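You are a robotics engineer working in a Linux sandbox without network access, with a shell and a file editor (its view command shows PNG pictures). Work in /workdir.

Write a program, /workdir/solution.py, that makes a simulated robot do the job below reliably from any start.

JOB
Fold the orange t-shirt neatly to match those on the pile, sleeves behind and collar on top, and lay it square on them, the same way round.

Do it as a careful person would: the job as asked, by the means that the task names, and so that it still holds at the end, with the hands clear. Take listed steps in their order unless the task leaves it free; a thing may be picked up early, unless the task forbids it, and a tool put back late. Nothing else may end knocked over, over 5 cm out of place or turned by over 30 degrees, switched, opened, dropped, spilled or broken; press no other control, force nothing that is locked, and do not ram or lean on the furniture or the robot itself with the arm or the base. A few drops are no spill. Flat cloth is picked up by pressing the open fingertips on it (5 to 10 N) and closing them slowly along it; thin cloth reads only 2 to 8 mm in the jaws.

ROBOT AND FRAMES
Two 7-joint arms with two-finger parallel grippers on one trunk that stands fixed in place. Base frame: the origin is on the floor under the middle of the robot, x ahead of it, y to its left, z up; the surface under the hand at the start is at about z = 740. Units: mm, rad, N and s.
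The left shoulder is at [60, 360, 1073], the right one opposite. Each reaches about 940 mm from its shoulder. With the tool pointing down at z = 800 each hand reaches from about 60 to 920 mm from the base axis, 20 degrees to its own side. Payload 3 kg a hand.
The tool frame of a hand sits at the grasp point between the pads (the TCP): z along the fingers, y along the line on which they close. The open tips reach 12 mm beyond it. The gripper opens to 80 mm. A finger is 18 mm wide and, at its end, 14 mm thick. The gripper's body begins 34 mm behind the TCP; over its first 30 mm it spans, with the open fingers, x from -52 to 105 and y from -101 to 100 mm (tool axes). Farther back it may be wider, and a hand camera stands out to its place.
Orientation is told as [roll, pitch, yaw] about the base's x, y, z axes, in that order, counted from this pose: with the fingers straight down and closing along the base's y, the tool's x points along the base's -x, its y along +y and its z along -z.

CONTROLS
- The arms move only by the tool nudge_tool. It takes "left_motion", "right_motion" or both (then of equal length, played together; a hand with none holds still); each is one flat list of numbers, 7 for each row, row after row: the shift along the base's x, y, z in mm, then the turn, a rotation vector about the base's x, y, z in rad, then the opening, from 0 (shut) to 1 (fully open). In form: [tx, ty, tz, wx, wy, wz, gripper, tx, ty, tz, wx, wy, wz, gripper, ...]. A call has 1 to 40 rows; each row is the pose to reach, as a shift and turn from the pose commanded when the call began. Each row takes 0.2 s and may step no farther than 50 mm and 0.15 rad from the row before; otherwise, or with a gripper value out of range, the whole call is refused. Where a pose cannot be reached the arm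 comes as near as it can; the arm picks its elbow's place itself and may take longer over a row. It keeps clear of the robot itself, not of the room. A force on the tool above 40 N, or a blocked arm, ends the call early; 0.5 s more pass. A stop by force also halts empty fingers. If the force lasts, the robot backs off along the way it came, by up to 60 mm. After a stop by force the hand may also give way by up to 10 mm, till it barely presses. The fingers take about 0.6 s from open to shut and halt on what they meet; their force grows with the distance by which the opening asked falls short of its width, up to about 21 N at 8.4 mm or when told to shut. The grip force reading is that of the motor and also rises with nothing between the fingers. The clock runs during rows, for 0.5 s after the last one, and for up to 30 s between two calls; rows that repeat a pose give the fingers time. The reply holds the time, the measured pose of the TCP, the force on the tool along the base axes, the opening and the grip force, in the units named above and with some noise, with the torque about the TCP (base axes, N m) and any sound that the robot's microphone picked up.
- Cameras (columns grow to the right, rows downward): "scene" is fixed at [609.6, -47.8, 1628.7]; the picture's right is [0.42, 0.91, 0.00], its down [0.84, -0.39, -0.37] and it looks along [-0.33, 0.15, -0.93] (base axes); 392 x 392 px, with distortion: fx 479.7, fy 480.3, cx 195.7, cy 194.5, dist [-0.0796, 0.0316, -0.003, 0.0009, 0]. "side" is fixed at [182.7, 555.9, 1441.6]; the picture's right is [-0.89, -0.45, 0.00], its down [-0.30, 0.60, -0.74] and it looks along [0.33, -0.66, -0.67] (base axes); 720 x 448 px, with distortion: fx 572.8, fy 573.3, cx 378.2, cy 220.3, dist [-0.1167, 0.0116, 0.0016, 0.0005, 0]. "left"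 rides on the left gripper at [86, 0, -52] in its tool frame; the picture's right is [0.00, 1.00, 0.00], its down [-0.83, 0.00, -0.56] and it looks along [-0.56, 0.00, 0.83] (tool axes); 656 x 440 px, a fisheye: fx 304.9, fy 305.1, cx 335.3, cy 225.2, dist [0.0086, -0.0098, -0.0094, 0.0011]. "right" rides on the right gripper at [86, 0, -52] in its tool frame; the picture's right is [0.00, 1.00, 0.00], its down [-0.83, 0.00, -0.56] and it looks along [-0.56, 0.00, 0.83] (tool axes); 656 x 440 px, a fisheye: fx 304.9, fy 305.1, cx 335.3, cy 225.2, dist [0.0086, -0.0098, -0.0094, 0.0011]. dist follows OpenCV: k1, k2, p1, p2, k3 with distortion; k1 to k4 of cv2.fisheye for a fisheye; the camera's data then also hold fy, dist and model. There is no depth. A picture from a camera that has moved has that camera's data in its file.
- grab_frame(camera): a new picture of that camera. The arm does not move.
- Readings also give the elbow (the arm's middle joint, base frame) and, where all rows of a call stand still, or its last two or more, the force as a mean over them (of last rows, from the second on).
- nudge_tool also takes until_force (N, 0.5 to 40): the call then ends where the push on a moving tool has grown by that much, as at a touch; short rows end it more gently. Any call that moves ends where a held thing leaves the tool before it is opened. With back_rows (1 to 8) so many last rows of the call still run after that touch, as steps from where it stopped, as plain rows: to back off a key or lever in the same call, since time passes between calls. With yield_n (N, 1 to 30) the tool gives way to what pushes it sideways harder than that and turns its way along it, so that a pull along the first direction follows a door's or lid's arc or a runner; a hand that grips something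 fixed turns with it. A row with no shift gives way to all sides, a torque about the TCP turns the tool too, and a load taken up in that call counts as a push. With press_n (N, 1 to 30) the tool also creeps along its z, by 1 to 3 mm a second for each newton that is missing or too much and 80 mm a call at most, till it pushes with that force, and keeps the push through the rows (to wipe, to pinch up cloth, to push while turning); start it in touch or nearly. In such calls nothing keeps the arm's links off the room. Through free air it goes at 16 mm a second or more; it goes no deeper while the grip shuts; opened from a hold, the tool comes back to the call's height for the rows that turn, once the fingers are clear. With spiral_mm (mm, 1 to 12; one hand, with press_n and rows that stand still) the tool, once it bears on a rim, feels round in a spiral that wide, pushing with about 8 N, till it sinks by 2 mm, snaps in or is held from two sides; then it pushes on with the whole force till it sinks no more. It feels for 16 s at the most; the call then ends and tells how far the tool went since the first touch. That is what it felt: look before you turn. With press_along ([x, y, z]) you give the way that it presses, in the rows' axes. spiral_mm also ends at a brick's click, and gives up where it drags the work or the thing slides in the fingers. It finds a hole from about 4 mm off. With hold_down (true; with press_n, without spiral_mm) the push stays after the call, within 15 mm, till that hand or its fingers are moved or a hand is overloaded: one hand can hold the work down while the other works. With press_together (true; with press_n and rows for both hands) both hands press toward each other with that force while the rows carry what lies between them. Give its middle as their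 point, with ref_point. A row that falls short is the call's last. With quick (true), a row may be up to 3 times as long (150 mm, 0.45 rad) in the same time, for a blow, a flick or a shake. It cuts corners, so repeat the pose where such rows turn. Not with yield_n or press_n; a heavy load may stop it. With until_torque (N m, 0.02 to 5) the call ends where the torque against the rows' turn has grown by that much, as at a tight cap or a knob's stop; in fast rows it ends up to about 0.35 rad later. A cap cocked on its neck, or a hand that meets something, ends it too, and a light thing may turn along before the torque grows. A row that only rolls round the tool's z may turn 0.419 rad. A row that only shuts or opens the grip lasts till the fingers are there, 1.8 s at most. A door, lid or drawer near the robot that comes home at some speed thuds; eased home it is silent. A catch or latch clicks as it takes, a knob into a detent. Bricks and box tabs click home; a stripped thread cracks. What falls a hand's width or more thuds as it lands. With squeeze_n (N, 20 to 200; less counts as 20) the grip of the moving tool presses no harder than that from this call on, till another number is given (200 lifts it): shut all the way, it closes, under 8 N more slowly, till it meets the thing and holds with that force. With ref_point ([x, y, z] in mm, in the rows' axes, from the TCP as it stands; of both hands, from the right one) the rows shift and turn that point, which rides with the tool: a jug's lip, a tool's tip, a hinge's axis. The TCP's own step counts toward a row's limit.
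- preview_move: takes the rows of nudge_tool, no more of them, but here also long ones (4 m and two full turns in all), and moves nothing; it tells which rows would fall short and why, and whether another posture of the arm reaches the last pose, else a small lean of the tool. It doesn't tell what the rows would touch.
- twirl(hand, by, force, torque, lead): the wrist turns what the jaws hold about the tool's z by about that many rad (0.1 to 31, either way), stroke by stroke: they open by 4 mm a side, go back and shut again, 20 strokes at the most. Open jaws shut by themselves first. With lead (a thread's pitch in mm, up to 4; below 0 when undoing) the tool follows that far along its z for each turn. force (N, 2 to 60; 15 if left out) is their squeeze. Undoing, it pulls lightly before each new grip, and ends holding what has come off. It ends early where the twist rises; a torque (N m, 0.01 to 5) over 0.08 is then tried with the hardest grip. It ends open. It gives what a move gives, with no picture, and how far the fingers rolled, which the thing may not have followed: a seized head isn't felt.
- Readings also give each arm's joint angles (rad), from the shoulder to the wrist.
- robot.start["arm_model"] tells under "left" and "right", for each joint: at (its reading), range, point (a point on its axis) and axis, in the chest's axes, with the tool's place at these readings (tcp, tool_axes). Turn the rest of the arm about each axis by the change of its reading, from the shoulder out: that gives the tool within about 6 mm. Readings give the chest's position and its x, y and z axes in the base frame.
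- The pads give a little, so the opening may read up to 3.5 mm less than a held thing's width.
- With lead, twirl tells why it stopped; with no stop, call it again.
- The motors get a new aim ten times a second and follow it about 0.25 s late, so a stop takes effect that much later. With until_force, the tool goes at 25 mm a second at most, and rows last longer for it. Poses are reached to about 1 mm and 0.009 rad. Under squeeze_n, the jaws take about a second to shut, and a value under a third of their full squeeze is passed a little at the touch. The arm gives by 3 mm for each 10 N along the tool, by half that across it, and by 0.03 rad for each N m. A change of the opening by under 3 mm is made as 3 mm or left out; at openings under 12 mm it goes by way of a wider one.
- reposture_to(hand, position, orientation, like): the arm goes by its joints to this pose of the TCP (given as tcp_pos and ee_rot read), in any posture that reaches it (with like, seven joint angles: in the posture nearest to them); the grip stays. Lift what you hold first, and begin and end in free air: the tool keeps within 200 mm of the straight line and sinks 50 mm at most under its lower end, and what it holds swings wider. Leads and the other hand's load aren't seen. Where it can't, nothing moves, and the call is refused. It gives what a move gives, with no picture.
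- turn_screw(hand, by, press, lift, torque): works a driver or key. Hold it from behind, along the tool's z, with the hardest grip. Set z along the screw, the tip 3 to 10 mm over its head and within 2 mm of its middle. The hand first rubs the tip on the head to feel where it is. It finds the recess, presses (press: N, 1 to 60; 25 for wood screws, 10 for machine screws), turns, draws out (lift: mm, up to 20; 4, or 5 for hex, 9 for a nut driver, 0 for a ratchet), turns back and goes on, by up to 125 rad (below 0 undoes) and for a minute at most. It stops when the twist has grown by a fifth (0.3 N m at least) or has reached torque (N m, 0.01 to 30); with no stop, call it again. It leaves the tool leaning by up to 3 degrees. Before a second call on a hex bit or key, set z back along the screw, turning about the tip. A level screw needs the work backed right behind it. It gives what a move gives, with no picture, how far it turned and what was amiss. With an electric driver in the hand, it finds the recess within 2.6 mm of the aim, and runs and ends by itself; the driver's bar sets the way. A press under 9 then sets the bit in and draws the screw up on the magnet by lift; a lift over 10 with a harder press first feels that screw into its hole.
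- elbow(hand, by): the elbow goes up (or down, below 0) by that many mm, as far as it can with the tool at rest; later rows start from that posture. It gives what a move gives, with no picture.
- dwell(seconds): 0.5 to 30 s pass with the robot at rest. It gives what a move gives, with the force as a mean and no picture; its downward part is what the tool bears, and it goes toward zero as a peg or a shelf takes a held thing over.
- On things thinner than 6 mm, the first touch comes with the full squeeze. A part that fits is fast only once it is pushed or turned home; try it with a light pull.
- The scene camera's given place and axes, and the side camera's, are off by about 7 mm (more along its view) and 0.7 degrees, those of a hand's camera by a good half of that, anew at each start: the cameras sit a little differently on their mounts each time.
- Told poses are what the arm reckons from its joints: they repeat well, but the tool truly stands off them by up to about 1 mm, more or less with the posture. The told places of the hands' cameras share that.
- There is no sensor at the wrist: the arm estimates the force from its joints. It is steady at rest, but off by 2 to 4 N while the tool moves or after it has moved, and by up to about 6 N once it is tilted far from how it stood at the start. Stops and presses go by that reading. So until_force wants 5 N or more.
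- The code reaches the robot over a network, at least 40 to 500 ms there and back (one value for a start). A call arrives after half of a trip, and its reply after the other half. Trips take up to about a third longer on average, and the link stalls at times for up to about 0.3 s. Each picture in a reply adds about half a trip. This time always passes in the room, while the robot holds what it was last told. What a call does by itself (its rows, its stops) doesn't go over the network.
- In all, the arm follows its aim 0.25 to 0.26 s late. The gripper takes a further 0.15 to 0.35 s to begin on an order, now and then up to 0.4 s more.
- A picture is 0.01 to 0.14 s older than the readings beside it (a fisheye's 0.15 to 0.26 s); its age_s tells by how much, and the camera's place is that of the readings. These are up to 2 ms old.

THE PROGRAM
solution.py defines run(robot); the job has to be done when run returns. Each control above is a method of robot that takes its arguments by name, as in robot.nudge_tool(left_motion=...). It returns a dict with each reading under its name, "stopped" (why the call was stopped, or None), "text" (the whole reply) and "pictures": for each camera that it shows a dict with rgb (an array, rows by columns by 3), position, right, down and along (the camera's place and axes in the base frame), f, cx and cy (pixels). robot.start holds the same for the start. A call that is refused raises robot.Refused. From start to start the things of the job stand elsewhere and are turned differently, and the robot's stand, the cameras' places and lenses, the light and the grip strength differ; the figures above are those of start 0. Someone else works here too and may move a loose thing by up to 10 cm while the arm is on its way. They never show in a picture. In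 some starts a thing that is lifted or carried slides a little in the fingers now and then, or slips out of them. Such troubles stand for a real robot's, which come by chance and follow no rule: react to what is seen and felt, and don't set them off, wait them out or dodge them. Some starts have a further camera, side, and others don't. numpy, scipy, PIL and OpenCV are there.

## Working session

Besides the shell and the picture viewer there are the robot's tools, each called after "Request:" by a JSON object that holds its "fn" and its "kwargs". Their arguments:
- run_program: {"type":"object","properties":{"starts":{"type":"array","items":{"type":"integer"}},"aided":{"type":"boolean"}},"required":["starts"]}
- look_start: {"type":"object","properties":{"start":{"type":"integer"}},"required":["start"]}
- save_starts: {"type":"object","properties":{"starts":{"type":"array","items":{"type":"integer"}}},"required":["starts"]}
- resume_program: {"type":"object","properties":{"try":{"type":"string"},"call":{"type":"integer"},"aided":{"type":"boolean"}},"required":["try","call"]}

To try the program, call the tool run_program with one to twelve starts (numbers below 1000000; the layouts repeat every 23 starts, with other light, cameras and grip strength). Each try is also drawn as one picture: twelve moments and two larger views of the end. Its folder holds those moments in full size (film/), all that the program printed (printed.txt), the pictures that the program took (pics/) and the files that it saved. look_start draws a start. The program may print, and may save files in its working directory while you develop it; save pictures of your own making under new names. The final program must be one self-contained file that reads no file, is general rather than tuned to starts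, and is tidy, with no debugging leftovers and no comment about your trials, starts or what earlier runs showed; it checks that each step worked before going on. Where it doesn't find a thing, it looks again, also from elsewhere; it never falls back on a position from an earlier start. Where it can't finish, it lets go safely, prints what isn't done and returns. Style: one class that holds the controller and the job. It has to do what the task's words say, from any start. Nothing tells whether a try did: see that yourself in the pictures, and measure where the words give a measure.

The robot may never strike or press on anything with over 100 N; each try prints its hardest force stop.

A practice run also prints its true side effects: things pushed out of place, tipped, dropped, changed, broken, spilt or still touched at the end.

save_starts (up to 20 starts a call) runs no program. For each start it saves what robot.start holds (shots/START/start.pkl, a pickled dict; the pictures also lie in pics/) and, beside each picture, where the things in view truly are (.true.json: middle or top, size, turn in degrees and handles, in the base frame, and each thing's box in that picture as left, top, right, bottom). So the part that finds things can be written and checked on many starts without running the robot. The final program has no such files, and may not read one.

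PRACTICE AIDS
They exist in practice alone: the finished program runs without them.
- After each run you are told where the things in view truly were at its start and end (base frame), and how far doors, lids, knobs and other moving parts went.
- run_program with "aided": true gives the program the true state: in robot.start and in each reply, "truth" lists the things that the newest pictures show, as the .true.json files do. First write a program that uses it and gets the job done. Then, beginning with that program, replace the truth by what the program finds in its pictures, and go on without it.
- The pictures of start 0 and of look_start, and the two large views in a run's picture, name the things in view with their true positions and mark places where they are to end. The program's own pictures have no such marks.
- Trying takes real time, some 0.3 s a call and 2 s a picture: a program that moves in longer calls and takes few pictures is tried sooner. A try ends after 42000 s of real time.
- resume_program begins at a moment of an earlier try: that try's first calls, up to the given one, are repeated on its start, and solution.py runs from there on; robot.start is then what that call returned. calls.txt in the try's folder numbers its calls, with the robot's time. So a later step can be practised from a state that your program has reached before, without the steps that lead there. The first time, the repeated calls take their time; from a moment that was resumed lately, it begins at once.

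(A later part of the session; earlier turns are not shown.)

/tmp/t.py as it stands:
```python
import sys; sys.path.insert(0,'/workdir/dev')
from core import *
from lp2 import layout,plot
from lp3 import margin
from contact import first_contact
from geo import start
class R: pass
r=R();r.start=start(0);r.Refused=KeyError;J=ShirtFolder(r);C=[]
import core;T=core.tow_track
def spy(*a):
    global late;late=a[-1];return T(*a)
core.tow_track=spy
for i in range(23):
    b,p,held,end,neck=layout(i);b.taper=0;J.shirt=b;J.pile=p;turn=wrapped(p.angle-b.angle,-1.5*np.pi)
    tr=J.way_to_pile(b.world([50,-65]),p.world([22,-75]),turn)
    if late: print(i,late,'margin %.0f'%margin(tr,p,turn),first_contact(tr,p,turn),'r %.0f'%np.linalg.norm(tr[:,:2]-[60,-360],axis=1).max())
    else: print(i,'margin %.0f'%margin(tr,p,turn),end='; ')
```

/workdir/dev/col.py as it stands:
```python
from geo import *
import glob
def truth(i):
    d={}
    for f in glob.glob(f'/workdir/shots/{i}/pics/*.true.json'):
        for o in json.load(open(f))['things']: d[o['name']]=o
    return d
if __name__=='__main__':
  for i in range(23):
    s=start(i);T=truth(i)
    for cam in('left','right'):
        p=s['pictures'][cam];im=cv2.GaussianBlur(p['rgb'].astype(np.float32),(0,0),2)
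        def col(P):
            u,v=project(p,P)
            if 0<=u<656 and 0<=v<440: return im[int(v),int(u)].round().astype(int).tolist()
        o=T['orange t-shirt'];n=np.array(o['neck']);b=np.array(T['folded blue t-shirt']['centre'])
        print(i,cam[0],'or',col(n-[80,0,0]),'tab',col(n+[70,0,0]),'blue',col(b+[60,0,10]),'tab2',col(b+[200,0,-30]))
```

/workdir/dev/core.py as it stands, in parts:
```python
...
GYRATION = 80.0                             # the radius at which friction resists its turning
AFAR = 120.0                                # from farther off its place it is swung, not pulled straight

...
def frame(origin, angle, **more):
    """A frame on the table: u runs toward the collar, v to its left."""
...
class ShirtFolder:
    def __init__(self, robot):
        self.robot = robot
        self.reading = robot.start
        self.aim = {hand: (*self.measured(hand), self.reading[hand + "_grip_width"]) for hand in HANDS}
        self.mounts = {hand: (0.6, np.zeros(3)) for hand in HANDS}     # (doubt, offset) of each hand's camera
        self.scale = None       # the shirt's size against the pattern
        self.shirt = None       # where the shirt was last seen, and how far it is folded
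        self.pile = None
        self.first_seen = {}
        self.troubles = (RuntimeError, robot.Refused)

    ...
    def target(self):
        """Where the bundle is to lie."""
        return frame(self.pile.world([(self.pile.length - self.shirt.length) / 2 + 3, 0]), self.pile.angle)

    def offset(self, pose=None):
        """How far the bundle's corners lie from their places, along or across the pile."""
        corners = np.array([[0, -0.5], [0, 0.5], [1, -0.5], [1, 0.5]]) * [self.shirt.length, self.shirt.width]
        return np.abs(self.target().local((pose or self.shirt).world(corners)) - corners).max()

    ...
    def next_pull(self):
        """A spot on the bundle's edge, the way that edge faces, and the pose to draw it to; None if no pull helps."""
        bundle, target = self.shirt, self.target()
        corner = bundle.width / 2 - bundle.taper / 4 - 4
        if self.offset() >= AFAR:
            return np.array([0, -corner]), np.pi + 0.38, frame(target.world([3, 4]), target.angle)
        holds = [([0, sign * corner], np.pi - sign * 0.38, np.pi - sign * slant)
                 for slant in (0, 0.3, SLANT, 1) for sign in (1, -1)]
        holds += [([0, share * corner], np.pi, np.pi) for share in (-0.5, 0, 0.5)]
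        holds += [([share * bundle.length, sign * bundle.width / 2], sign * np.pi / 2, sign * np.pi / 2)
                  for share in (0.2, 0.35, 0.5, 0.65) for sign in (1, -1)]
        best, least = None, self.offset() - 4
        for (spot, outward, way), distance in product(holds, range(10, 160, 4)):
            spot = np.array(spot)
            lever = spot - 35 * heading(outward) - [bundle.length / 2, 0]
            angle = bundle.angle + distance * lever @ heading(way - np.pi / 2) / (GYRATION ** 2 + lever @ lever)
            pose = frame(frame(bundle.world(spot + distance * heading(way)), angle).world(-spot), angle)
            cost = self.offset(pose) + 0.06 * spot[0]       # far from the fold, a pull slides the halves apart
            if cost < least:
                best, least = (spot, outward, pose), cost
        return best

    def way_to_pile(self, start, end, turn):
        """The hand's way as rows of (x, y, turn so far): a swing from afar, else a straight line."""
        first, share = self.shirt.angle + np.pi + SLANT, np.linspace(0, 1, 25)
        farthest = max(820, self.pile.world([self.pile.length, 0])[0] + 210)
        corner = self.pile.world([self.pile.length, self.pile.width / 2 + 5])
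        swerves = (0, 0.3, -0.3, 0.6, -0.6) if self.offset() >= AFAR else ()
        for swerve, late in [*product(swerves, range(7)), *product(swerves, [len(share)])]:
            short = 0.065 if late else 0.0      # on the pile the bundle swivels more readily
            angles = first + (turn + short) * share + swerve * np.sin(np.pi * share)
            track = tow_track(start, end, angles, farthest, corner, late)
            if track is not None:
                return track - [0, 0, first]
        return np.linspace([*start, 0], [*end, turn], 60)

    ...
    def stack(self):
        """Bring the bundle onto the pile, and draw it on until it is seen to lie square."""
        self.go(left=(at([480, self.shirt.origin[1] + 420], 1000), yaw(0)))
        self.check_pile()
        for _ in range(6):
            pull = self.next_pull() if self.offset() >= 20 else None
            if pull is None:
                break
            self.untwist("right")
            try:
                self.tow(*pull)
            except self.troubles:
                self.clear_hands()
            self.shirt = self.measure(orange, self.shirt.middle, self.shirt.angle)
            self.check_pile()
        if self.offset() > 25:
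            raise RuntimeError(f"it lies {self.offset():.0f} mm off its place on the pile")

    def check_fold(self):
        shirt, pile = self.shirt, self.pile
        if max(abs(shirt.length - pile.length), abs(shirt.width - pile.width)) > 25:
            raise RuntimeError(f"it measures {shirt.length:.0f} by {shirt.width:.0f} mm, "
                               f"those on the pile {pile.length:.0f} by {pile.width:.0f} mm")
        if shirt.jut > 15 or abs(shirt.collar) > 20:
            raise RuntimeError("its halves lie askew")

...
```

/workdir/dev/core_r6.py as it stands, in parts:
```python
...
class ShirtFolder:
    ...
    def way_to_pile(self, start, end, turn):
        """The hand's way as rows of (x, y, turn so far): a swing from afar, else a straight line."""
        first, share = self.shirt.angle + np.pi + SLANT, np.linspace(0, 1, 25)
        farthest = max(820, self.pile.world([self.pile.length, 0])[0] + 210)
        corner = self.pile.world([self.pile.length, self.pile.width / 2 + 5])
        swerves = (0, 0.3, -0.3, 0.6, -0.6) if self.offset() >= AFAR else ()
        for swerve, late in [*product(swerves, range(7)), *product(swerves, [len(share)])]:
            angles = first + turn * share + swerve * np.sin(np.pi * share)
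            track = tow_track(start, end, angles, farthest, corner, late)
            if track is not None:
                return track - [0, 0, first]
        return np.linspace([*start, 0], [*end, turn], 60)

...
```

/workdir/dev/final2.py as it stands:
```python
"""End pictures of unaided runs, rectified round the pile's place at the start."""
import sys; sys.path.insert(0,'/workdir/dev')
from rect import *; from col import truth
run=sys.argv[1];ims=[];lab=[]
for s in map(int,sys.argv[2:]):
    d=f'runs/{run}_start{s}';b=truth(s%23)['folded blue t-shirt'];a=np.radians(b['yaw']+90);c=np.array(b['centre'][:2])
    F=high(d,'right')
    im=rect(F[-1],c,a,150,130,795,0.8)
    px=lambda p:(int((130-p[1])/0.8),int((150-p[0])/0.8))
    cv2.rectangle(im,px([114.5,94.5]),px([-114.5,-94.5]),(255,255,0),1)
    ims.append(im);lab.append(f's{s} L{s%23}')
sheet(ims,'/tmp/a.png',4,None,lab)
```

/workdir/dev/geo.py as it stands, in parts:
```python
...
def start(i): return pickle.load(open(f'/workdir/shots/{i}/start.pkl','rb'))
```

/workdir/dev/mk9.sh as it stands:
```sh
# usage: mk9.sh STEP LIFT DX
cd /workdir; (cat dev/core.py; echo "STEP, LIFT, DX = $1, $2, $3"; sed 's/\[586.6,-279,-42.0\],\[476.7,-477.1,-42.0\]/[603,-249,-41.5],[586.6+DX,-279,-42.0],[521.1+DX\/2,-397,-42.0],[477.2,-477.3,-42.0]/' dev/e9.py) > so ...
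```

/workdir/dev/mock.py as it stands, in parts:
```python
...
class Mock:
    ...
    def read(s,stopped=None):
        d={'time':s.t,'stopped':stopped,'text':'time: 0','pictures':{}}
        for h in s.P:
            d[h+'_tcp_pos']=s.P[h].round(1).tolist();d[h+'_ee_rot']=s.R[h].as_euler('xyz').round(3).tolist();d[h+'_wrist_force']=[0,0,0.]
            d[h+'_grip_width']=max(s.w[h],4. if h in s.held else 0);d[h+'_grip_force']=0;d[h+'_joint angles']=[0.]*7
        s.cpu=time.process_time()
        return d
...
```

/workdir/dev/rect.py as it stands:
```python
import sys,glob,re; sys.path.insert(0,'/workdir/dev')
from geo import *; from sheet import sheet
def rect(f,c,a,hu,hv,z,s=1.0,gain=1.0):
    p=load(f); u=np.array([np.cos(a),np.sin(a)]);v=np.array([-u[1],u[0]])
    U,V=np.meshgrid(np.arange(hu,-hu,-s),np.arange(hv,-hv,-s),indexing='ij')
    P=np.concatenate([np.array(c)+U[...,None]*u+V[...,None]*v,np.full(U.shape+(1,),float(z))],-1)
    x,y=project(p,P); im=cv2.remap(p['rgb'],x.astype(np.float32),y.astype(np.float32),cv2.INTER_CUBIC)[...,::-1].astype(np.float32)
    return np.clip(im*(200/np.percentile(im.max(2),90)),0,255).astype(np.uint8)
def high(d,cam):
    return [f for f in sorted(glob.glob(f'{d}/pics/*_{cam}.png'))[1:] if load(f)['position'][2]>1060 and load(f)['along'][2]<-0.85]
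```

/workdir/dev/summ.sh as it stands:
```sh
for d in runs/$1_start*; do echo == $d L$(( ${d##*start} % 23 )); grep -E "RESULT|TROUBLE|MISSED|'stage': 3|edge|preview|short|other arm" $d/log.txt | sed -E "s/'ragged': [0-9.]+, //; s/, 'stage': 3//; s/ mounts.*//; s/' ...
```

Request:
{"fn": "run_program", "kwargs": {"starts": [352,354,360,364,366,348,367,346,347,358,359,357]}}

```text
start 352: the program ran to its end; ended at 154 s after 73 calls; force stops 0; side effects: none; picture: runs/026_start352/film.png
truly, at the start (base frame, mm): orange t-shirt middle [574.0, 95.0, 742.0], its own corners (two of the hem, then the upper outer ends) [[335.0, -60.0, 742.0], [351.0, 272.0, 742.0], [701.0, 341.0, 743.0], [676.0, -163.0, 743.0]], the middle of its top edge [777.0, 85.0, 742.0], 100% lying open; folded blue t-shirt middle [525.0, -376.0, 771.0], turned -66.0 degrees; folded green t-shirt middle [532.0, -369.0, 750.0], turned -68.0 degrees
truly, at the end (base frame, mm): orange t-shirt middle [507.0, -379.0, 793.0], its own corners (two of the hem, then the upper outer ends) [[567.0, -318.0, 790.0], [598.0, -377.0, 790.0], [514.0, -310.0, 797.0], [565.0, -405.0, 791.0]], the middle of its top edge [611.0, -324.0, 783.0], 29% lying open; folded blue t-shirt middle [525.0, -376.0, 771.0], turned -66.0 degrees; folded green t-shirt middle [532.0, -369.0, 750.0], turned -68.0 degrees
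The shirt lies folded on the pile.

start 354: the program ran to its end; ended at 153 s after 72 calls; force stops 0; side effects: none; picture: runs/026_start354/film.png
truly, at the start (base frame, mm): orange t-shirt middle [582.0, 53.0, 742.0], its own corners (two of the hem, then the upper outer ends) [[406.0, -172.0, 742.0], [313.0, 148.0, 742.0], [622.0, 327.0, 743.0], [763.0, -157.0, 743.0]], the middle of its top edge [777.0, 110.0, 742.0], 100% lying open; folded blue t-shirt middle [559.0, -418.0, 771.0], turned -92.0 degrees; folded green t-shirt middle [569.0, -418.0, 750.0], turned -95.0 degrees
truly, at the end (base frame, mm): orange t-shirt middle [542.0, -411.0, 793.0], its own corners (two of the hem, then the upper outer ends) [[610.0, -390.0, 789.0], [611.0, -446.0, 791.0], [586.0, -355.0, 799.0], [591.0, -462.0, 791.0]], the middle of its top edge [661.0, -399.0, 783.0], 28% lying open; folded blue t-shirt middle [559.0, -418.0, 771.0], turned -92.0 degrees; folded green t-shirt middle [569.0, -418.0, 750.0], turned -95.0 degrees
The shirt lies folded on the pile.

start 360: the program ran to its end; ended at 144 s after 70 calls; force stops 0; side effects: none; picture: runs/026_start360/film.png
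truly, at the start (base frame, mm): orange t-shirt middle [531.0, 39.0, 742.0], its own corners (two of the hem, then the upper outer ends) [[285.0, -106.0, 742.0], [316.0, 226.0, 742.0], [669.0, 279.0, 743.0], [622.0, -223.0, 743.0]], the middle of its top edge [733.0, 20.0, 742.0], 100% lying open; folded blue t-shirt middle [515.0, -392.0, 771.0], turned -104.0 degrees; folded green t-shirt middle [525.0, -392.0, 750.0], turned -106.0 degrees
truly, at the end (base frame, mm): orange t-shirt middle [493.0, -384.0, 793.0], its own corners (two of the hem, then the upper outer ends) [[572.0, -372.0, 789.0], [557.0, -438.0, 790.0], [542.0, -337.0, 797.0], [523.0, -437.0, 791.0]], the middle of its top edge [615.0, -408.0, 783.0], 30% lying open; folded blue t-shirt middle [515.0, -392.0, 771.0], turned -104.0 degrees; folded green t-shirt middle [525.0, -392.0, 750.0], turned -106.0 degrees
The shirt lies folded on the pile.

start 364: the program ran to its end; ended at 135 s after 68 calls; force stops 0; side effects: none; picture: runs/026_start364/film.png
truly, at the start (base frame, mm): orange t-shirt middle [503.0, 24.0, 742.0], its own corners (two of the hem, then the upper outer ends) [[291.0, -167.0, 742.0], [255.0, 164.0, 742.0], [590.0, 287.0, 743.0], [645.0, -215.0, 743.0]], the middle of its top edge [705.0, 46.0, 742.0], 100% lying open; folded blue t-shirt middle [529.0, -427.0, 771.0], turned -58.0 degrees; folded green t-shirt middle [534.0, -422.0, 750.0], turned -61.0 degrees
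truly, at the end (base frame, mm): orange t-shirt middle [516.0, -430.0, 793.0], its own corners (two of the hem, then the upper outer ends) [[563.0, -363.0, 791.0], [590.0, -410.0, 789.0], [524.0, -353.0, 796.0], [566.0, -444.0, 790.0]], the middle of its top edge [624.0, -373.0, 783.0], 29% lying open; folded blue t-shirt middle [529.0, -427.0, 771.0], turned -58.0 degrees; folded green t-shirt middle [534.0, -422.0, 750.0], turned -61.0 degrees
The shirt lies folded on the pile.

start 366: the program ran to its end; ended at 130 s after 69 calls; force stops 0; side effects: none; picture: runs/026_start366/film.png
truly, at the start (base frame, mm): orange t-shirt middle [525.0, 33.0, 742.0], its own corners (two of the hem, then the upper outer ends) [[295.0, -135.0, 742.0], [292.0, 198.0, 742.0], [638.0, 287.0, 743.0], [642.0, -218.0, 743.0]], the middle of its top edge [728.0, 35.0, 742.0], 100% lying open; folded blue t-shirt middle [426.0, -366.0, 771.0], turned -88.0 degrees; folded green t-shirt middle [436.0, -362.0, 750.0], turned -91.0 degrees
truly, at the end (base frame, mm): orange t-shirt middle [416.0, -358.0, 793.0], its own corners (two of the hem, then the upper outer ends) [[492.0, -321.0, 790.0], [492.0, -399.0, 791.0], [453.0, -302.0, 796.0], [458.0, -401.0, 791.0]], the middle of its top edge [539.0, -358.0, 783.0], 29% lying open; folded blue t-shirt middle [426.0, -366.0, 771.0], turned -88.0 degrees; folded green t-shirt middle [436.0, -362.0, 750.0], turned -91.0 degrees
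The shirt lies folded on the pile.

start 348: the program ran to its end; ended at 133 s after 72 calls; force stops 0; side effects: none; picture: runs/026_start348/film.png
truly, at the start (base frame, mm): orange t-shirt middle [553.0, -1.0, 742.0], its own corners (two of the hem, then the upper outer ends) [[349.0, -201.0, 742.0], [299.0, 128.0, 742.0], [628.0, 266.0, 743.0], [705.0, -233.0, 743.0]], the middle of its top edge [754.0, 30.0, 742.0], 100% lying open; folded blue t-shirt middle [511.0, -443.0, 771.0], turned -102.0 degrees; folded green t-shirt middle [521.0, -445.0, 750.0], turned -104.0 degrees
truly, at the end (base frame, mm): orange t-shirt middle [497.0, -436.0, 794.0], its own corners (two of the hem, then the upper outer ends) [[570.0, -434.0, 790.0], [565.0, -482.0, 794.0], [543.0, -375.0, 802.0], [526.0, -475.0, 790.0]], the middle of its top edge [621.0, -452.0, 783.0], 28% lying open; folded blue t-shirt middle [511.0, -443.0, 771.0], turned -101.0 degrees; folded green t-shirt middle [521.0, -445.0, 750.0], turned -104.0 degrees
The shirt lies folded on the pile.

start 367: the program ran to its end; ended at 143 s after 72 calls; force stops 0; side effects: none; picture: runs/026_start367/film.png
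truly, at the start (base frame, mm): orange t-shirt middle [552.0, 154.0, 742.0], its own corners (two of the hem, then the upper outer ends) [[312.0, 0.0, 742.0], [330.0, 333.0, 742.0], [681.0, 399.0, 743.0], [653.0, -105.0, 743.0]], the middle of its top edge [755.0, 142.0, 742.0], 100% lying open; folded blue t-shirt middle [567.0, -346.0, 771.0], turned -100.0 degrees
truly, at the end (base frame, mm): orange t-shirt middle [559.0, -341.0, 793.0], its own corners (two of the hem, then the upper outer ends) [[650.0, -326.0, 791.0], [639.0, -378.0, 790.0], [605.0, -284.0, 802.0], [587.0, -393.0, 791.0]], the middle of its top edge [670.0, -362.0, 783.0], 27% lying open; folded blue t-shirt middle [567.0, -346.0, 771.0], turned -100.0 degrees; folded green t-shirt middle [577.0, -348.0, 750.0], turned -103.0 degrees
The shirt lies folded on the pile.

start 346: the program ran to its end; ended at 139 s after 70 calls; force stops 0; side effects: none; picture: runs/026_start346/film.png
truly, at the start (base frame, mm): orange t-shirt middle [594.0, 85.0, 742.0], its own corners (two of the hem, then the upper outer ends) [[388.0, -112.0, 742.0], [342.0, 218.0, 742.0], [672.0, 351.0, 743.0], [743.0, -149.0, 743.0]], the middle of its top edge [795.0, 113.0, 742.0], 100% lying open; folded blue t-shirt middle [568.0, -337.0, 771.0], turned -92.0 degrees; folded green t-shirt middle [578.0, -336.0, 750.0], turned -95.0 degrees
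truly, at the end (base frame, mm): orange t-shirt middle [544.0, -332.0, 793.0], its own corners (two of the hem, then the upper outer ends) [[615.0, -294.0, 790.0], [626.0, -361.0, 790.0], [578.0, -274.0, 804.0], [586.0, -380.0, 791.0]], the middle of its top edge [662.0, -324.0, 783.0], 28% lying open; folded blue t-shirt middle [568.0, -337.0, 771.0], turned -92.0 degrees; folded green t-shirt middle [578.0, -336.0, 750.0], turned -95.0 degrees
The shirt lies folded on the pile.

start 347: the program ran to its end; ended at 130 s after 69 calls; force stops 0; side effects: none; picture: runs/026_start347/film.png
truly, at the start (base frame, mm): orange t-shirt middle [537.0, 110.0, 742.0], its own corners (two of the hem, then the upper outer ends) [[314.0, -68.0, 742.0], [297.0, 265.0, 742.0], [639.0, 368.0, 743.0], [664.0, -136.0, 743.0]], the middle of its top edge [740.0, 121.0, 742.0], 100% lying open; folded blue t-shirt middle [422.0, -353.0, 771.0], turned -89.0 degrees; folded green t-shirt middle [432.0, -348.0, 750.0], turned -91.0 degrees
truly, at the end (base frame, mm): orange t-shirt middle [408.0, -354.0, 793.0], its own corners (two of the hem, then the upper outer ends) [[488.0, -327.0, 790.0], [494.0, -397.0, 790.0], [436.0, -295.0, 799.0], [445.0, -401.0, 791.0]], the middle of its top edge [525.0, -353.0, 783.0], 29% lying open; folded blue t-shirt middle [422.0, -353.0, 771.0], turned -89.0 degrees; folded green t-shirt middle [432.0, -348.0, 750.0], turned -91.0 degrees
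The shirt lies folded on the pile.

start 358: the program ran to its end; ended at 183 s after 83 calls; force stops 0; side effects: none; picture: runs/026_start358/film.png
truly, at the start (base frame, mm): orange t-shirt middle [489.0, 11.0, 742.0], its own corners (two of the hem, then the upper outer ends) [[282.0, -185.0, 742.0], [237.0, 144.0, 742.0], [568.0, 277.0, 743.0], [637.0, -223.0, 743.0]], the middle of its top edge [690.0, 39.0, 742.0], 100% lying open; folded blue t-shirt middle [456.0, -445.0, 771.0], turned -115.0 degrees; folded green t-shirt middle [465.0, -440.0, 750.0], turned -118.0 degrees
truly, at the end (base frame, mm): orange t-shirt middle [440.0, -434.0, 792.0], its own corners (two of the hem, then the upper outer ends) [[525.0, -426.0, 790.0], [499.0, -499.0, 790.0], [491.0, -389.0, 795.0], [461.0, -482.0, 791.0]], the middle of its top edge [549.0, -482.0, 783.0], 29% lying open; folded blue t-shirt middle [456.0, -445.0, 771.0], turned -115.0 degrees; folded green t-shirt middle [465.0, -440.0, 750.0], turned -118.0 degrees
The shirt lies folded on the pile.

start 359: the program ran to its end; ended at 151 s after 70 calls; force stops 0; side effects: none; picture: runs/026_start359/film.png
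truly, at the start (base frame, mm): orange t-shirt middle [501.0, -35.0, 742.0], its own corners (two of the hem, then the upper outer ends) [[309.0, -246.0, 742.0], [240.0, 80.0, 742.0], [560.0, 236.0, 743.0], [666.0, -257.0, 743.0]], the middle of its top edge [699.0, 8.0, 742.0], 100% lying open; folded blue t-shirt middle [415.0, -463.0, 771.0], turned -85.0 degrees; folded green t-shirt middle [427.0, -455.0, 750.0], turned -87.0 degrees
truly, at the end (base frame, mm): orange t-shirt middle [398.0, -463.0, 793.0], its own corners (two of the hem, then the upper outer ends) [[470.0, -434.0, 789.0], [470.0, -504.0, 790.0], [434.0, -402.0, 798.0], [442.0, -509.0, 791.0]], the middle of its top edge [521.0, -462.0, 783.0], 29% lying open; folded blue t-shirt middle [415.0, -463.0, 771.0], turned -85.0 degrees; folded green t-shirt middle [427.0, -455.0, 750.0], turned -87.0 degrees
The shirt lies folded on the pile.

start 357: the program ran to its end; ended at 154 s after 73 calls; force stops 0; side effects: none; picture: runs/026_start357/film.png
truly, at the start (base frame, mm): orange t-shirt middle [505.0, 12.0, 742.0], its own corners (two of the hem, then the upper outer ends) [[275.0, -157.0, 742.0], [272.0, 176.0, 742.0], [617.0, 266.0, 743.0], [623.0, -239.0, 743.0]], the middle of its top edge [708.0, 14.0, 742.0], 100% lying open; folded blue t-shirt middle [402.0, -403.0, 771.0], turned -119.0 degrees; folded green t-shirt middle [410.0, -399.0, 750.0], turned -121.0 degrees
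truly, at the end (base frame, mm): orange t-shirt middle [393.0, -402.0, 794.0], its own corners (two of the hem, then the upper outer ends) [[478.0, -425.0, 791.0], [455.0, -479.0, 791.0], [444.0, -360.0, 798.0], [392.0, -446.0, 791.0]], the middle of its top edge [488.0, -465.0, 783.0], 28% lying open; folded blue t-shirt middle [401.0, -403.0, 771.0], turned -119.0 degrees; folded green t-shirt middle [410.0, -399.0, 750.0], turned -121.0 degrees
The shirt lies folded on the pile.
```

```bash
cd /workdir; bash dev/summ.sh 026 | grep -v "edge ((\[  0., -..\.\]), 3.52, to 4)"; for d in runs/026_start*; do grep "'stage': 2" $d/log.txt | head -1 | grep -oE "'width.*'taper': [-0-9.]+" | tr '\n' ' '; done; python3 dev/final2.py 026 352 354 360 364 366 348 367 346 347 358 359 357
```

```text
== runs/026_start346 L1
   survey {origin: [549.7, 77.9], angle: 185.0, length: 226.8, width: 181.3, taper: -9.6, collar: 6.4, jut: 3.0}
   RESULT off 24 origin [ -8. -10.] turn 8.2 size 224 x 185 taper -3 collar -4 jut 3
   edge None offset 24
== runs/026_start347 L2
   survey {origin: [540.9, 114.5], angle: 181.3, length: 230.8, width: 190.3, taper: -3.3, collar: 13.5, jut: 4.5}
   RESULT off 5 origin [-1. -1.] turn -1.1 size 225 x 189 taper -1 collar 3 jut 2
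== runs/026_start348 L3
   survey {origin: [545.6, -14.9], angle: 184.2, length: 230.5, width: 182.1, taper: -14.7, collar: 4.4, jut: 6.1}
   RESULT off 18 origin [-1. -5.] turn 5.6 size 231 x 186 taper 9 collar -6 jut 4
== runs/026_start352 L7
   survey {origin: [545.4, 101.4], angle: 174.6, length: 228.4, width: 184.2, taper: -5.7, collar: 4.4, jut: 2.3}
   RESULT off 12 origin [-6. -3.] turn 3.4 size 221 x 186 taper 5 collar -1 jut 3
== runs/026_start354 L9
   survey {origin: [541.9, 20.3], angle: 192.8, length: 235.6, width: 184.2, taper: -15.8, collar: 18.0, jut: 4.3}
   RESULT off 12 origin [-5. -3.] turn 3.7 size 230 x 181 taper -1 collar 7 jut 3
== runs/026_start357 L12
   survey {origin: [542.0, 4.4], angle: 178.1, length: 224.0, width: 180.2, taper: 4.0, collar: 3.3, jut: 2.2}
   RESULT off 7 origin [ 3. -2.] turn -1.4 size 225 x 180 taper -0 collar -8 jut 2
== runs/026_start358 L13
   survey {origin: [544.4, 21.1], angle: 189.4, length: 230.2, width: 185.4, taper: -8.0, collar: -0.7, jut: 4.7}
   RESULT off 21 origin [-1. -7.] turn 6.8 size 231 x 187 taper 3 collar -4 jut 4
   edge (([  0., -89.]), 3.52, to 15) offset 21
   RESULT off 15 origin [-6. -7.] turn 5.1 size 227 x 189 taper 3 collar -9 jut 3
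== runs/026_start359 L14
   survey {origin: [552.2, -28.4], angle: 190.7, length: 233.1, width: 186.3, taper: -8.6, collar: -2.6, jut: 4.2}
   RESULT off 8 origin [-1.  4.] turn -2.9 size 229 x 189 taper -4 collar -3 jut 3
== runs/026_start360 L15
   survey {origin: [543.0, 28.8], angle: 172.1, length: 237.7, width: 187.8, taper: -7.1, collar: -0.5, jut: 2.0}
   RESULT off 11 origin [-7. -2.] turn 2.3 size 232 x 192 taper 1 collar -2 jut 2
== runs/026_start364 L19
   survey {origin: [546.7, 20.4], angle: 186.8, length: 232.0, width: 180.7, taper: -10.0, collar: 0.5, jut: 4.7}
   RESULT off 3 origin [-1.  3.] turn -0.3 size 226 x 186 taper 6 collar -6 jut 2
== runs/026_start366 L21
   survey {origin: [543.2, 31.9], angle: 181.1, length: 229.8, width: 185.1, taper: -9.2, collar: 0.7, jut: 3.0}
   RESULT off 9 origin [2. 5.] turn 1.0 size 227 x 188 taper 7 collar -6 jut 4
== runs/026_start367 L22
   survey {origin: [539.2, 160.5], angle: 176.0, length: 227.8, width: 179.1, taper: 1.7, collar: 9.8, jut: 2.1}
   RESULT off 3 origin [-1.  2.] turn 0.2 size 217 x 180 taper 1 collar -2 jut 2
'width': 180.9, 'taper': 2.8 'width': 182.1, 'taper': -6.4 'width': 175.4, 'taper': 2.6 'width': 182.2, 'taper': -0.4 'width': 178.8, 'taper': -1.8 'width': 177.1, 'taper': -2.5 'width': 180.9, 'taper': -0.3 'width': 180.3, 'taper': -2.7 'width': 181.3, 'taper': 6.0 'width': 179.1, 'taper': 2.3 'width': 179.7, 'taper': -1.1 'width': 178.3, 'taper': 2.8 
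```

View /tmp/a.png

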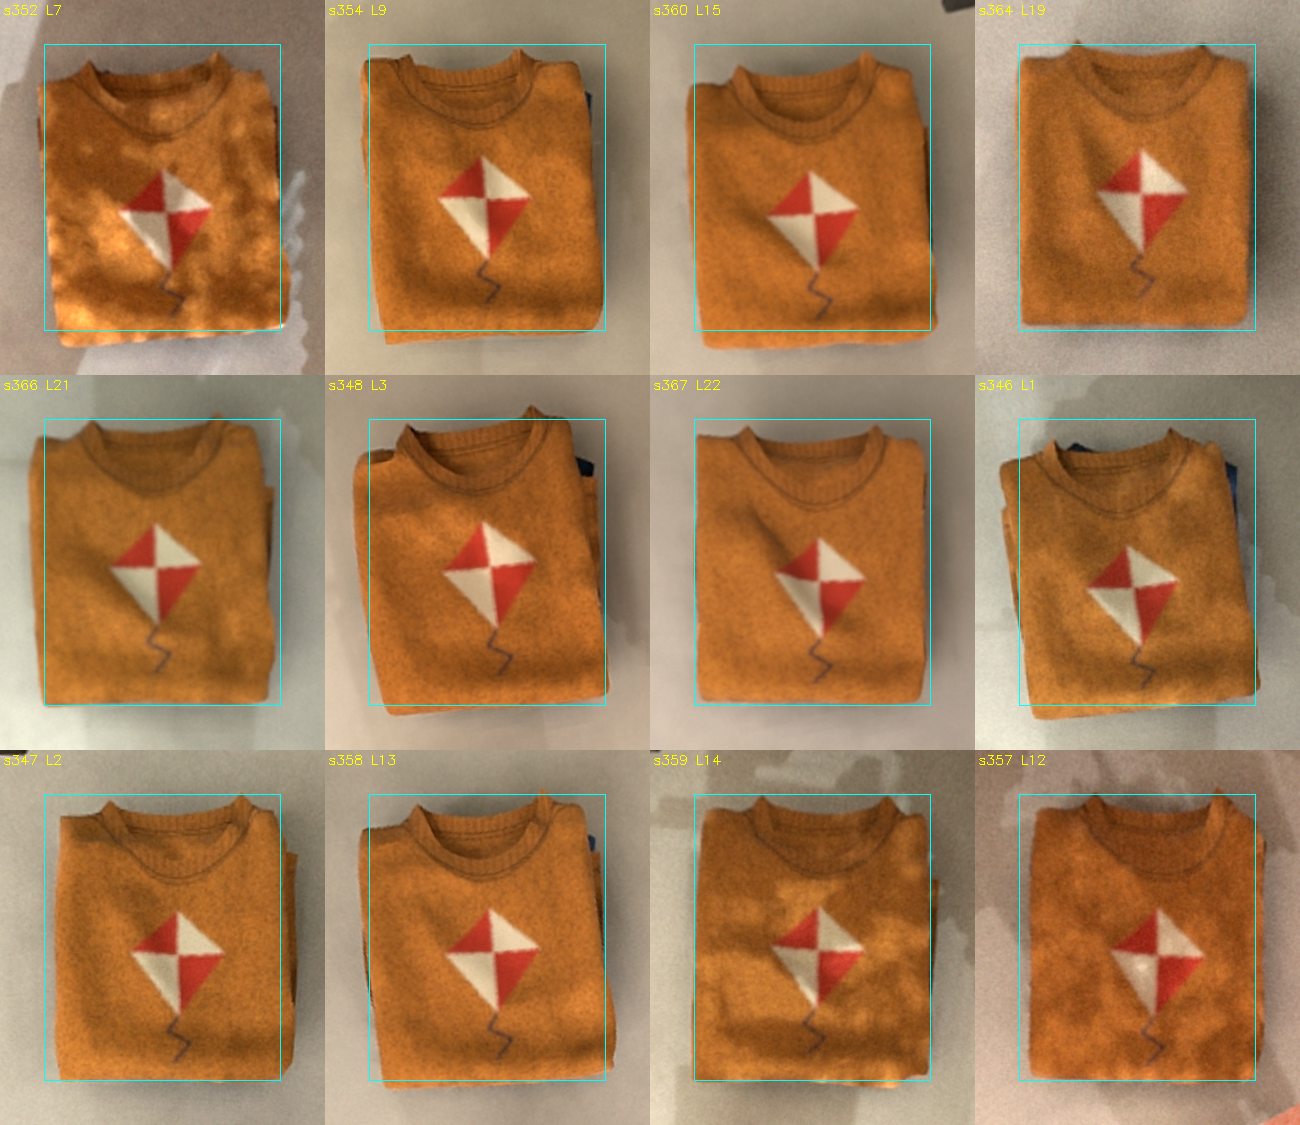

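```bash
cd /tmp; python3 /tmp/t.py | tr ';' '\n' | grep "r [0-9]" | cut -c1-14 | tr '\n' '|'; echo; cd /workdir; cat dev/fitturn.py | head -50; for s in 346 348 358 367 360 354 357 352; do echo $s; grep -A1 -m1 "   way" runs/026_start$s/log.txt | head -1 | cut -c1-260;  grep -B6 -m1 "   way" runs/026_start$s/log.txt | grep -E "drift|stopped" | cut -c1-60; done
```

```text
 1 1 margin 28| 3 2 margin 31|4 3 margin 7 h| 9 1 margin 27| 13 1 margin 2| 15 3 margin 1| 18 1 margin 2| 22 2 margin 4|
import sys; sys.path.insert(0,'/workdir/dev')
from contact import *
import core_r5, core_r6
from lp3 import margin
def load_runs(runs):
  R=[]
  for d in sum([sorted(glob.glob(f'runs/{r}_start*')) for r in runs],[]):
    c=case(d)
    if not c: continue
    b,p,held,end,L=c
    done=[l for l in L if l.startswith('done')]
    if not done: continue
    f=F(D(done[0]));w=ast.literal_eval(re.search(r'\[\[.*\]\]',[l for l in L if '   way' in l][0])[0]);n=int([l for l in L if '   way' in l][0].split()[1])
    turn=wrapped(p.angle-b.angle,-1.5*np.pi);first=b.angle+np.pi+SLANT;far=max(820,p.world([p.length,0])[0]+210);A=first+turn*np.linspace(0,1,25)
    s,e=np.array(w[0][:2]),np.array(w[-1][:2]);late=-1
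    if '012' in d: tr=core_r5.tow_track(s,e,A,far)
    else:
        for late in range(7):
            tr=core_r6.tow_track(s,e,A,far,p.world([p.length,p.width/2+5]),late)
            if tr is not None: break
    R.append(dict(d=d,b=b,p=p,f=f,tr=tr,late=late,n=n,turn=turn,first=first,end=end,err=np.degrees(wrapped(f.angle-p.angle,-np.pi))))
  return R
def sim(r,T0,T1,S):
    tr=r['tr'];a=r['b'].angle+np.pi+S;p=r['p'];half=np.array([p.length,p.width])/2
    off=np.linalg.norm(np.maximum(np.abs(p.local(tr[:,:2])-half*[1,0])-half,0),axis=1)
    for k in range(1,len(tr)):
        d=tr[k,:2]-tr[k-1,:2];a+=(d@heading(a+np.pi/2))/(T0 if off[k]>0 else T1)
    return np.degrees(wrapped(a-np.pi-S-p.angle,-np.pi))
if __name__=='__main__':
    R=load_runs(sys.argv[1:])
    fit=least_squares(lambda x:[sim(r,*x)-r['err'] for r in R]+[(x[0]-165)/20,(x[1]-165)/40],[165,165,.61],x_scale=[10,10,.05],loss='soft_l1',f_scale=2);print(fit.x)
    for r in R:
        tr=r['tr'].copy();tr[:,2]-=r['first'];f,p,b=r['f'],r['p'],r['b']
        print(r['d'][5:],'late',r['late'],len(r['tr'])-r['n'],'margin %.0f'%margin(tr,p,r['turn']),'err %.1f model0 %.1f fit %.1f'%(r['err'],sim(r,165,165,.61),sim(r,*fit.x)),'end',f.local(r['end']).round(),'endp',p.local(r['end']).round(),'taper %.0f %.0f'%(b.taper,f.taper),'W %.0f'%b.width)
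346
   way 310 [[494.1, 133.6, -0.0], [598.0, 174.4, -0.1], [718.0, 185.2, -0.5], [787.7, 80.9, -1.1], [841.9, -30.0, -1.4], [872.7, -153.2, -1.8], [854.8, -280.0, -2.1], [715.8, -267.4, -3.0], [585.7, -330.0, -3.2], [482.2, -409.8, -3.2]]
   drift right [ 1.2 -0.1]
348
   way 324 [[493.1, 46.4, 0.0], [597.7, 131.7, 0.0], [708.9, 108.0, -0.5], [773.4, -4.6, -1.1], [816.7, -127.8, -1.5], [812.8, -260.7, -1.9], [811.0, -410.3, -2.1], [665.3, -394.8, -3.0], [536.6, -438.9, -3.3], [415.6, -504.1, -3.3]]
   drift right [2.5 4.6]
358
   way 332 [[490.7, 78.5, -0.0], [589.2, 38.0, -0.5], [724.7, 26.4, -0.8], [776.9, -94.8, -1.4], [806.7, -224.6, -1.8], [801.3, -360.3, -2.1], [768.1, -492.5, -2.5], [632.9, -450.8, -3.3], [484.5, -445.1, -3.7], [348.7, -481.4, -3.7]]
   drift right [3.3 5.3]
367
   way 325 [[495.8, 225.3, 0.0], [614.9, 294.2, -0.0], [708.3, 208.5, -0.6], [787.7, 104.7, -1.1], [849.4, -18.5, -1.4], [870.4, -153.5, -1.7], [853.6, -290.0, -2.0], [710.1, -276.0, -2.9], [582.6, -365.0, -3.0], [471.5, -401.7, -3.2]]
   drift right [ 1.1 10.5]
360
   way 308 [[504.4, 101.2, 0.0], [620.1, 160.4, -0.0], [716.7, 104.1, -0.5], [773.9, -1.9, -1.0], [818.4, -118.7, -1.4], [819.7, -247.4, -1.7], [779.5, -358.7, -2.1], [646.0, -367.6, -2.8], [532.0, -389.9, -3.2], [411.7, -447.8, -3.2]]
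   drift right [ 2.1 -4. ]
354
   way 309 [[481.0, 74.4, -0.0], [575.3, 47.1, -0.4], [719.0, 82.3, -0.6], [797.9, 0.5, -1.1], [841.8, -112.8, -1.6], [862.9, -240.1, -1.9], [844.2, -361.4, -2.3], [705.1, -346.6, -3.1], [574.9, -412.1, -3.3], [470.6, -492.3, -3.3]]
   drift right [ 5.2 -5.4]
357
   way 323 [[500.8, 69.0, -0.0], [547.3, -33.4, -0.7], [712.9, -73.2, -0.7], [787.3, -171.2, -1.2], [804.0, -299.1, -1.6], [800.9, -431.8, -1.9], [709.5, -508.4, -2.5], [591.7, -415.1, -3.4], [431.4, -411.8, -3.6], [297.0, -428.7, -3.6]]
   drift right [0.8 9.8]
352
   way 252 [[498.9, 171.4, -0.0], [550.7, 122.3, -0.4], [659.8, 98.3, -0.6], [712.8, 14.5, -1.0], [756.1, -78.0, -1.3], [787.8, -180.1, -1.5], [698.6, -236.1, -2.2], [599.6, -275.0, -2.6], [529.9, -396.4, -2.6], [481.7, -480.5, -2.6]]
   drift right [ 1.4 -4.2]
```

```bash
cd /workdir; python3 - <<'E'
s=open('dev/core.py').read()
def rep(a,b):
    global s
    assert s.count(a)==1,a
    s=s.replace(a,b)
rep('''            short = 0.065 if late else 0.0      # on the pile the bundle swivels more readily
            angles = first + (turn + short) * share''','''            angles = first + turn * share''')
rep('''        bundle, target = self.shirt, self.target()
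        corner = bundle.width / 2 - bundle.taper / 4 - 4
        if self.offset() >= AFAR:''','''        bundle, target, offset = self.shirt, self.target(), self.offset()
        corner = bundle.width / 2 - bundle.taper / 4 - 4
        if offset >= AFAR:''')
rep('''        best, least = None, self.offset() - 4
''','''        best, least = None, offset - 4 if offset < TOLERANCE else np.inf
''')
rep('''            cost = self.offset(pose) + 0.06 * spot[0]       # far from the fold, a pull slides the halves apart
            if cost < least:''','''            rest = self.offset(pose)
            cost = rest + 0.06 * spot[0]        # far from the fold, a pull slides the halves apart
            if rest < offset - 4 and cost < least:''')
rep('''        if self.offset() > 25:''','''        if self.offset() > TOLERANCE:''')
rep('''abs(shirt.width - pile.width)) > 25:''','''abs(shirt.width - pile.width)) > TOLERANCE:''')
rep('''AFAR = 120.0 ''','''TOLERANCE = 25.0                            # of the folded shirt's size and edges against the pile's
AFAR = 120.0 ''')
open('dev/core.py','w').write(s)
E
cat > /tmp/g.py <<'E'
import sys,time; sys.path.insert(0,'/workdir/dev')
from core import *
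from geo import start
class R: pass
r=R();r.start=start(0);r.Refused=KeyError;J=ShirtFolder(r)
J.pile=frame([0,0],0,length=215,width=175)
for u,v,t in [(-8,-10,8.2),(-8,-8,9.5),(-12,-12,12),(5,0,-6),(8,3,-9),(12,8,-13),(33,20,6),(25,0,0),(-22,0,0),(-30,0,0),(0,24,0),(0,-24,0),(60,40,0),(90,20,10)]:
    J.shirt=frame([0,0],0,length=226,width=186,taper=0);T=J.target()
    J.shirt=frame(T.world([u,v]),np.radians(t),length=226,width=186,taper=0);t0=time.process_time();p=J.next_pull()
    print((u,v,t),'off %.0f'%J.offset(),p and (p[0].round().tolist(),'move',(p[2].world(p[0])-J.shirt.world(p[0])).round().tolist(),'-> %.0f turn %.1f'%(J.offset(p[2]),np.degrees(p[2].angle))),'%.2fs'%(time.process_time()-t0))
E
python3 /tmp/g.py; sed -n 770,930p dev/core.py
```

```text
(-8, -10, 8.2) off 24 None 0.04s
(-8, -8, 9.5) off 31 ([147.0, -93.0], 'move', [2.0, -14.0], '-> 16 turn 7.0') 0.04s
(-12, -12, 12) off 37 ([147.0, -93.0], 'move', [4.0, -18.0], '-> 22 turn 8.8') 0.04s
(5, 0, -6) off 24 ([0.0, 89.0], 'move', [-18.0, 2.0], '-> 9 turn -1.8') 0.04s
(8, 3, -9) off 33 ([0.0, 89.0], 'move', [-22.0, 3.0], '-> 13 turn -3.9') 0.04s
(12, 8, -13) off 45 ([0.0, 89.0], 'move', [-25.0, 6.0], '-> 17 turn -6.9') 0.04s
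(33, 20, 6) off 44 ([0.0, -89.0], 'move', [-42.0, -18.0], '-> 3 turn -0.9') 0.04s
(25, 0, 0) off 25 ([0.0, 0.0], 'move', [-26.0, 0.0], '-> 1 turn -0.0') 0.04s
(-22, 0, 0) off 22 None 0.04s
(-30, 0, 0) off 30 None 0.04s
(0, 24, 0) off 24 ([113.0, -93.0], 'move', [-0.0, -26.0], '-> 2 turn 0.0') 0.04s
(0, -24, 0) off 24 ([113.0, 93.0], 'move', [0.0, 22.0], '-> 2 turn 0.0') 0.04s
(60, 40, 0) off 60 ([0.0, -89.0], 'move', [-57.0, -40.0], '-> 14 turn -3.5') 0.04s
(90, 20, 10) off 106 ([0.0, -44.0], 'move', [-93.0, -16.0], '-> 22 turn -6.6') 0.04s
    def target(self):
        """Where the bundle is to lie."""
        return frame(self.pile.world([(self.pile.length - self.shirt.length) / 2 + 3, 0]), self.pile.angle)

    def offset(self, pose=None):
        """How far the bundle's corners lie from their places, along or across the pile."""
        corners = np.array([[0, -0.5], [0, 0.5], [1, -0.5], [1, 0.5]]) * [self.shirt.length, self.shirt.width]
        return np.abs(self.target().local((pose or self.shirt).world(corners)) - corners).max()

    def off_pile(self, points):
        half = np.array([self.pile.length, self.pile.width]) / 2
        return np.linalg.norm(np.maximum(np.abs(self.pile.local(points) - half * [1, 0]) - half, 0), axis=-1)

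    def next_pull(self):
        """A spot on the bundle's edge, the way that edge faces, and the pose to draw it to; None if no pull helps."""
        bundle, target, offset = self.shirt, self.target(), self.offset()
        corner = bundle.width / 2 - bundle.taper / 4 - 4
        if offset >= AFAR:
            return np.array([0, -corner]), np.pi + 0.38, frame(target.world([3, 4]), target.angle)
        holds = [([0, sign * corner], np.pi - sign * 0.38, np.pi - sign * slant)
                 for slant in (0, 0.3, SLANT, 1) for sign in (1, -1)]
        holds += [([0, share * corner], np.pi, np.pi) for share in (-0.5, 0, 0.5)]
        holds += [([share * bundle.length, sign * bundle.width / 2], sign * np.pi / 2, sign * np.pi / 2)
                  for share in (0.2, 0.35, 0.5, 0.65) for sign in (1, -1)]
        best, least = None, offset - 4 if offset < TOLERANCE else np.inf
        for (spot, outward, way), distance in product(holds, range(10, 160, 4)):
            spot = np.array(spot)
            lever = spot - 35 * heading(outward) - [bundle.length / 2, 0]
            angle = bundle.angle + distance * lever @ heading(way - np.pi / 2) / (GYRATION ** 2 + lever @ lever)
            pose = frame(frame(bundle.world(spot + distance * heading(way)), angle).world(-spot), angle)
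            rest = self.offset(pose)
            cost = rest + 0.06 * spot[0]        # far from the fold, a pull slides the halves apart
            if rest < offset - 4 and cost < least:
                best, least = (spot, outward, pose), cost
        return best

    def way_to_pile(self, start, end, turn):
        """The hand's way as rows of (x, y, turn so far): a swing from afar, else a straight line."""
        first, share = self.shirt.angle + np.pi + SLANT, np.linspace(0, 1, 25)
        farthest = max(820, self.pile.world([self.pile.length, 0])[0] + 210)
        corner = self.pile.world([self.pile.length, self.pile.width / 2 + 5])
        swerves = (0, 0.3, -0.3, 0.6, -0.6) if self.offset() >= AFAR else ()
        for swerve, late in [*product(swerves, range(7)), *product(swerves, [len(share)])]:
            angles = first + turn * share + swerve * np.sin(np.pi * share)
            track = tow_track(start, end, angles, farthest, corner, late)
            if track is not None:
                return track - [0, 0, first]
        return np.linspace([*start, 0], [*end, turn], 60)

    def draw(self, poses):
        """Draw the held bundle along rows of (x, y, z, yaw)."""
        run = lengths(poses * [1, 1, 1, 100])

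        def curve(t):
            *place, angle = (np.interp(t * run[-1], run, column) for column in poses.T)
            return np.array(place), yaw(angle), 0.0

        def hand():
            return frame(self.aim["right"][0][:2], self.aim["right"][1].as_euler("xyz")[2])

        before = hand()
        held = self.carry({"right": curve}, 26, 190)
        after = hand()
        self.shirt = fit_box(after.world(before.local(self.shirt.outline)),
                             self.shirt.angle + after.angle - before.angle)
        if not held:
            raise RuntimeError("the folded shirt slipped out of the fingers")

    def tow(self, spot, outward, goal):
        """Pinch the bundle's edge and draw it to a new pose: low over the table, high over the pile."""
        bundle = self.shirt
        turn = wrapped(goal.angle - bundle.angle, -1.5 * np.pi)
        edge = bundle.outline[np.linalg.norm(bundle.outline - bundle.world(spot), axis=1).argmin()]
        last_yaw = wrapped(goal.angle + outward + np.pi / 2, goal.angle - 1.75, np.pi)
        grip = new_grip(edge, bundle.angle + outward, last_yaw - turn, span=50, roll=0.14, rim=20, level=True)
        floor = PILE_TOP if self.off_pile(edge - grip.bite * grip.outward) < 15 else TABLE
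        self.pinch({"right": grip}, bundle.outline, 16, floor)

        held, end = self.aim["right"][0][:2], goal.world(spot - 29 * heading(outward))
        lift = min(14 + 0.25 * np.linalg.norm(end - held), 80)        # held low, it drags the pile along
        inward = (bundle.middle - held) / np.linalg.norm(bundle.middle - held)
        track = self.way_to_pile(held + min(0.24 * lift, 14) * inward, end, turn)
        away, run = np.minimum.accumulate(self.off_pile(track[:, :2])), lengths(track[:, :2])
        heights = np.minimum(np.interp(ease(1 - away / 200), [0, 1], [TABLE + 50, PILE_TOP + lift]),
                             PILE_TOP + 14 + np.sqrt(90 * (run[-1] - run)))
        poses = np.column_stack([track[:, :2], heights + TIP, grip.yaw + track[:, 2]])
        self.go(step=22, right=(poses[0, :3], yaw(grip.yaw)))
        before_pile = np.argmax(away < 50)
        if before_pile:
            self.draw(poses[:before_pile + 1])
            drift = self.drift("right", self.pile.outline, PILE_TOP - 12, blue, within=260)
            if drift is None or np.linalg.norm(drift) > 20:
                raise RuntimeError("the pile has moved")
        self.draw(poses[before_pile:])
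        self.release(heading(goal.angle + outward), 44)

    def check_pile(self):
        """Measure the pile afresh; under the bundle, by the edges that show and by those that don't."""
        if self.off_pile(self.shirt.outline).min() > 30:
            with suppress(RuntimeError):
                self.pile = self.measure(blue, self.pile.middle)
                return
        picture = self.picture("right")
        cover, both = (self.outline(picture, colour, PILE_TOP - 8) for colour in (orange, orange_or_blue))
        if cover is None or both is None:
            return
        shown = both[polygon_distance(both, cover) > 5]

        def moved(x):
            return frame(self.pile.middle + x[:2], x[2] / 100).world(self.pile.outline - self.pile.middle)

        def gaps(x):
            hidden = np.maximum(polygon_distance(moved(x)[::3], both[::2]), 0)
            return np.concatenate([polygon_distance(shown, moved(x)[::3]), hidden, 0.7 * x])

        fit = least_squares(gaps, [0.5, 0.5, 0.5], loss="soft_l1", f_scale=2, max_nfev=30)
        if 8 < np.linalg.norm(fit.x) < 120 and np.percentile(np.abs(fit.fun), 80) < 6:
            print(f"The top shirt of the pile has shifted by {np.linalg.norm(fit.x[:2]):.0f} mm.")
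            self.pile = fit_box(moved(fit.x), self.pile.angle + fit.x[2] / 100)

    def stack(self):
        """Bring the bundle onto the pile, and draw it on until it is seen to lie square."""
        self.go(left=(at([480, self.shirt.origin[1] + 420], 1000), yaw(0)))
        self.check_pile()
        for _ in range(6):
            pull = self.next_pull() if self.offset() >= 20 else None
            if pull is None:
                break
            self.untwist("right")
            try:
                self.tow(*pull)
            except self.troubles:
                self.clear_hands()
            self.shirt = self.measure(orange, self.shirt.middle, self.shirt.angle)
            self.check_pile()
        if self.offset() > TOLERANCE:
            raise RuntimeError(f"it lies {self.offset():.0f} mm off its place on the pile")

    def check_fold(self):
        shirt, pile = self.shirt, self.pile
        if max(abs(shirt.length - pile.length), abs(shirt.width - pile.width)) > TOLERANCE:
            raise RuntimeError(f"it measures {shirt.length:.0f} by {shirt.width:.0f} mm, "
                               f"those on the pile {pile.length:.0f} by {pile.width:.0f} mm")
        if shirt.jut > 15 or abs(shirt.collar) > 20:
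            raise RuntimeError("its halves lie askew")

    def work(self):
        steps = (("folded, nor laid on the pile", self.fold), ("laid square on the pile", self.stack),
                 ("folded neatly", self.check_fold))
        for outcome, step in steps:
            try:
                step()
            except self.troubles as trouble:
                print(f"Not done: the shirt is not {outcome}: {trouble}.")
                self.clear_hands()
                return
        print("The shirt lies folded on the pile.")


def run(robot):
    ShirtFolder(robot).work()
```

```bash
cd /workdir; sed -i 's/self.troubles = (RuntimeError, robot.Refused)/self.troubles = (RuntimeError, ValueError, robot.Refused)/' dev/core.py; cp dev/core.py dev/core_r9.py; cp dev/core.py solution.py; awk 'length>120' solution.py; python3 -m pyflakes solution.py 2>&1 | head; grep -nE "open\(|import |truth" solution.py; cd /tmp; timeout 500 python3 /workdir/dev/mock.py 1 13 2>&1 | tail -4 | cut -c1-200
```

```text
python3.13: No module named pyflakes
7:from contextlib import suppress
8:from itertools import product
9:from types import SimpleNamespace
11:import cv2
12:import numpy as np
13:from scipy.ndimage import gaussian_filter1d
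14:from scipy.optimize import least_squares, linprog
15:from scipy.spatial.transform import Rotation
Not done: the shirt is not folded, nor laid on the pile: the shirt lies in no shape that can be folded further.
== start 1 time 86.7 cpu 2.7 calls 66 194
Not done: the shirt is not folded neatly: its halves lie askew.
== start 13 time 124.4 cpu 2.4 calls 78 178
```

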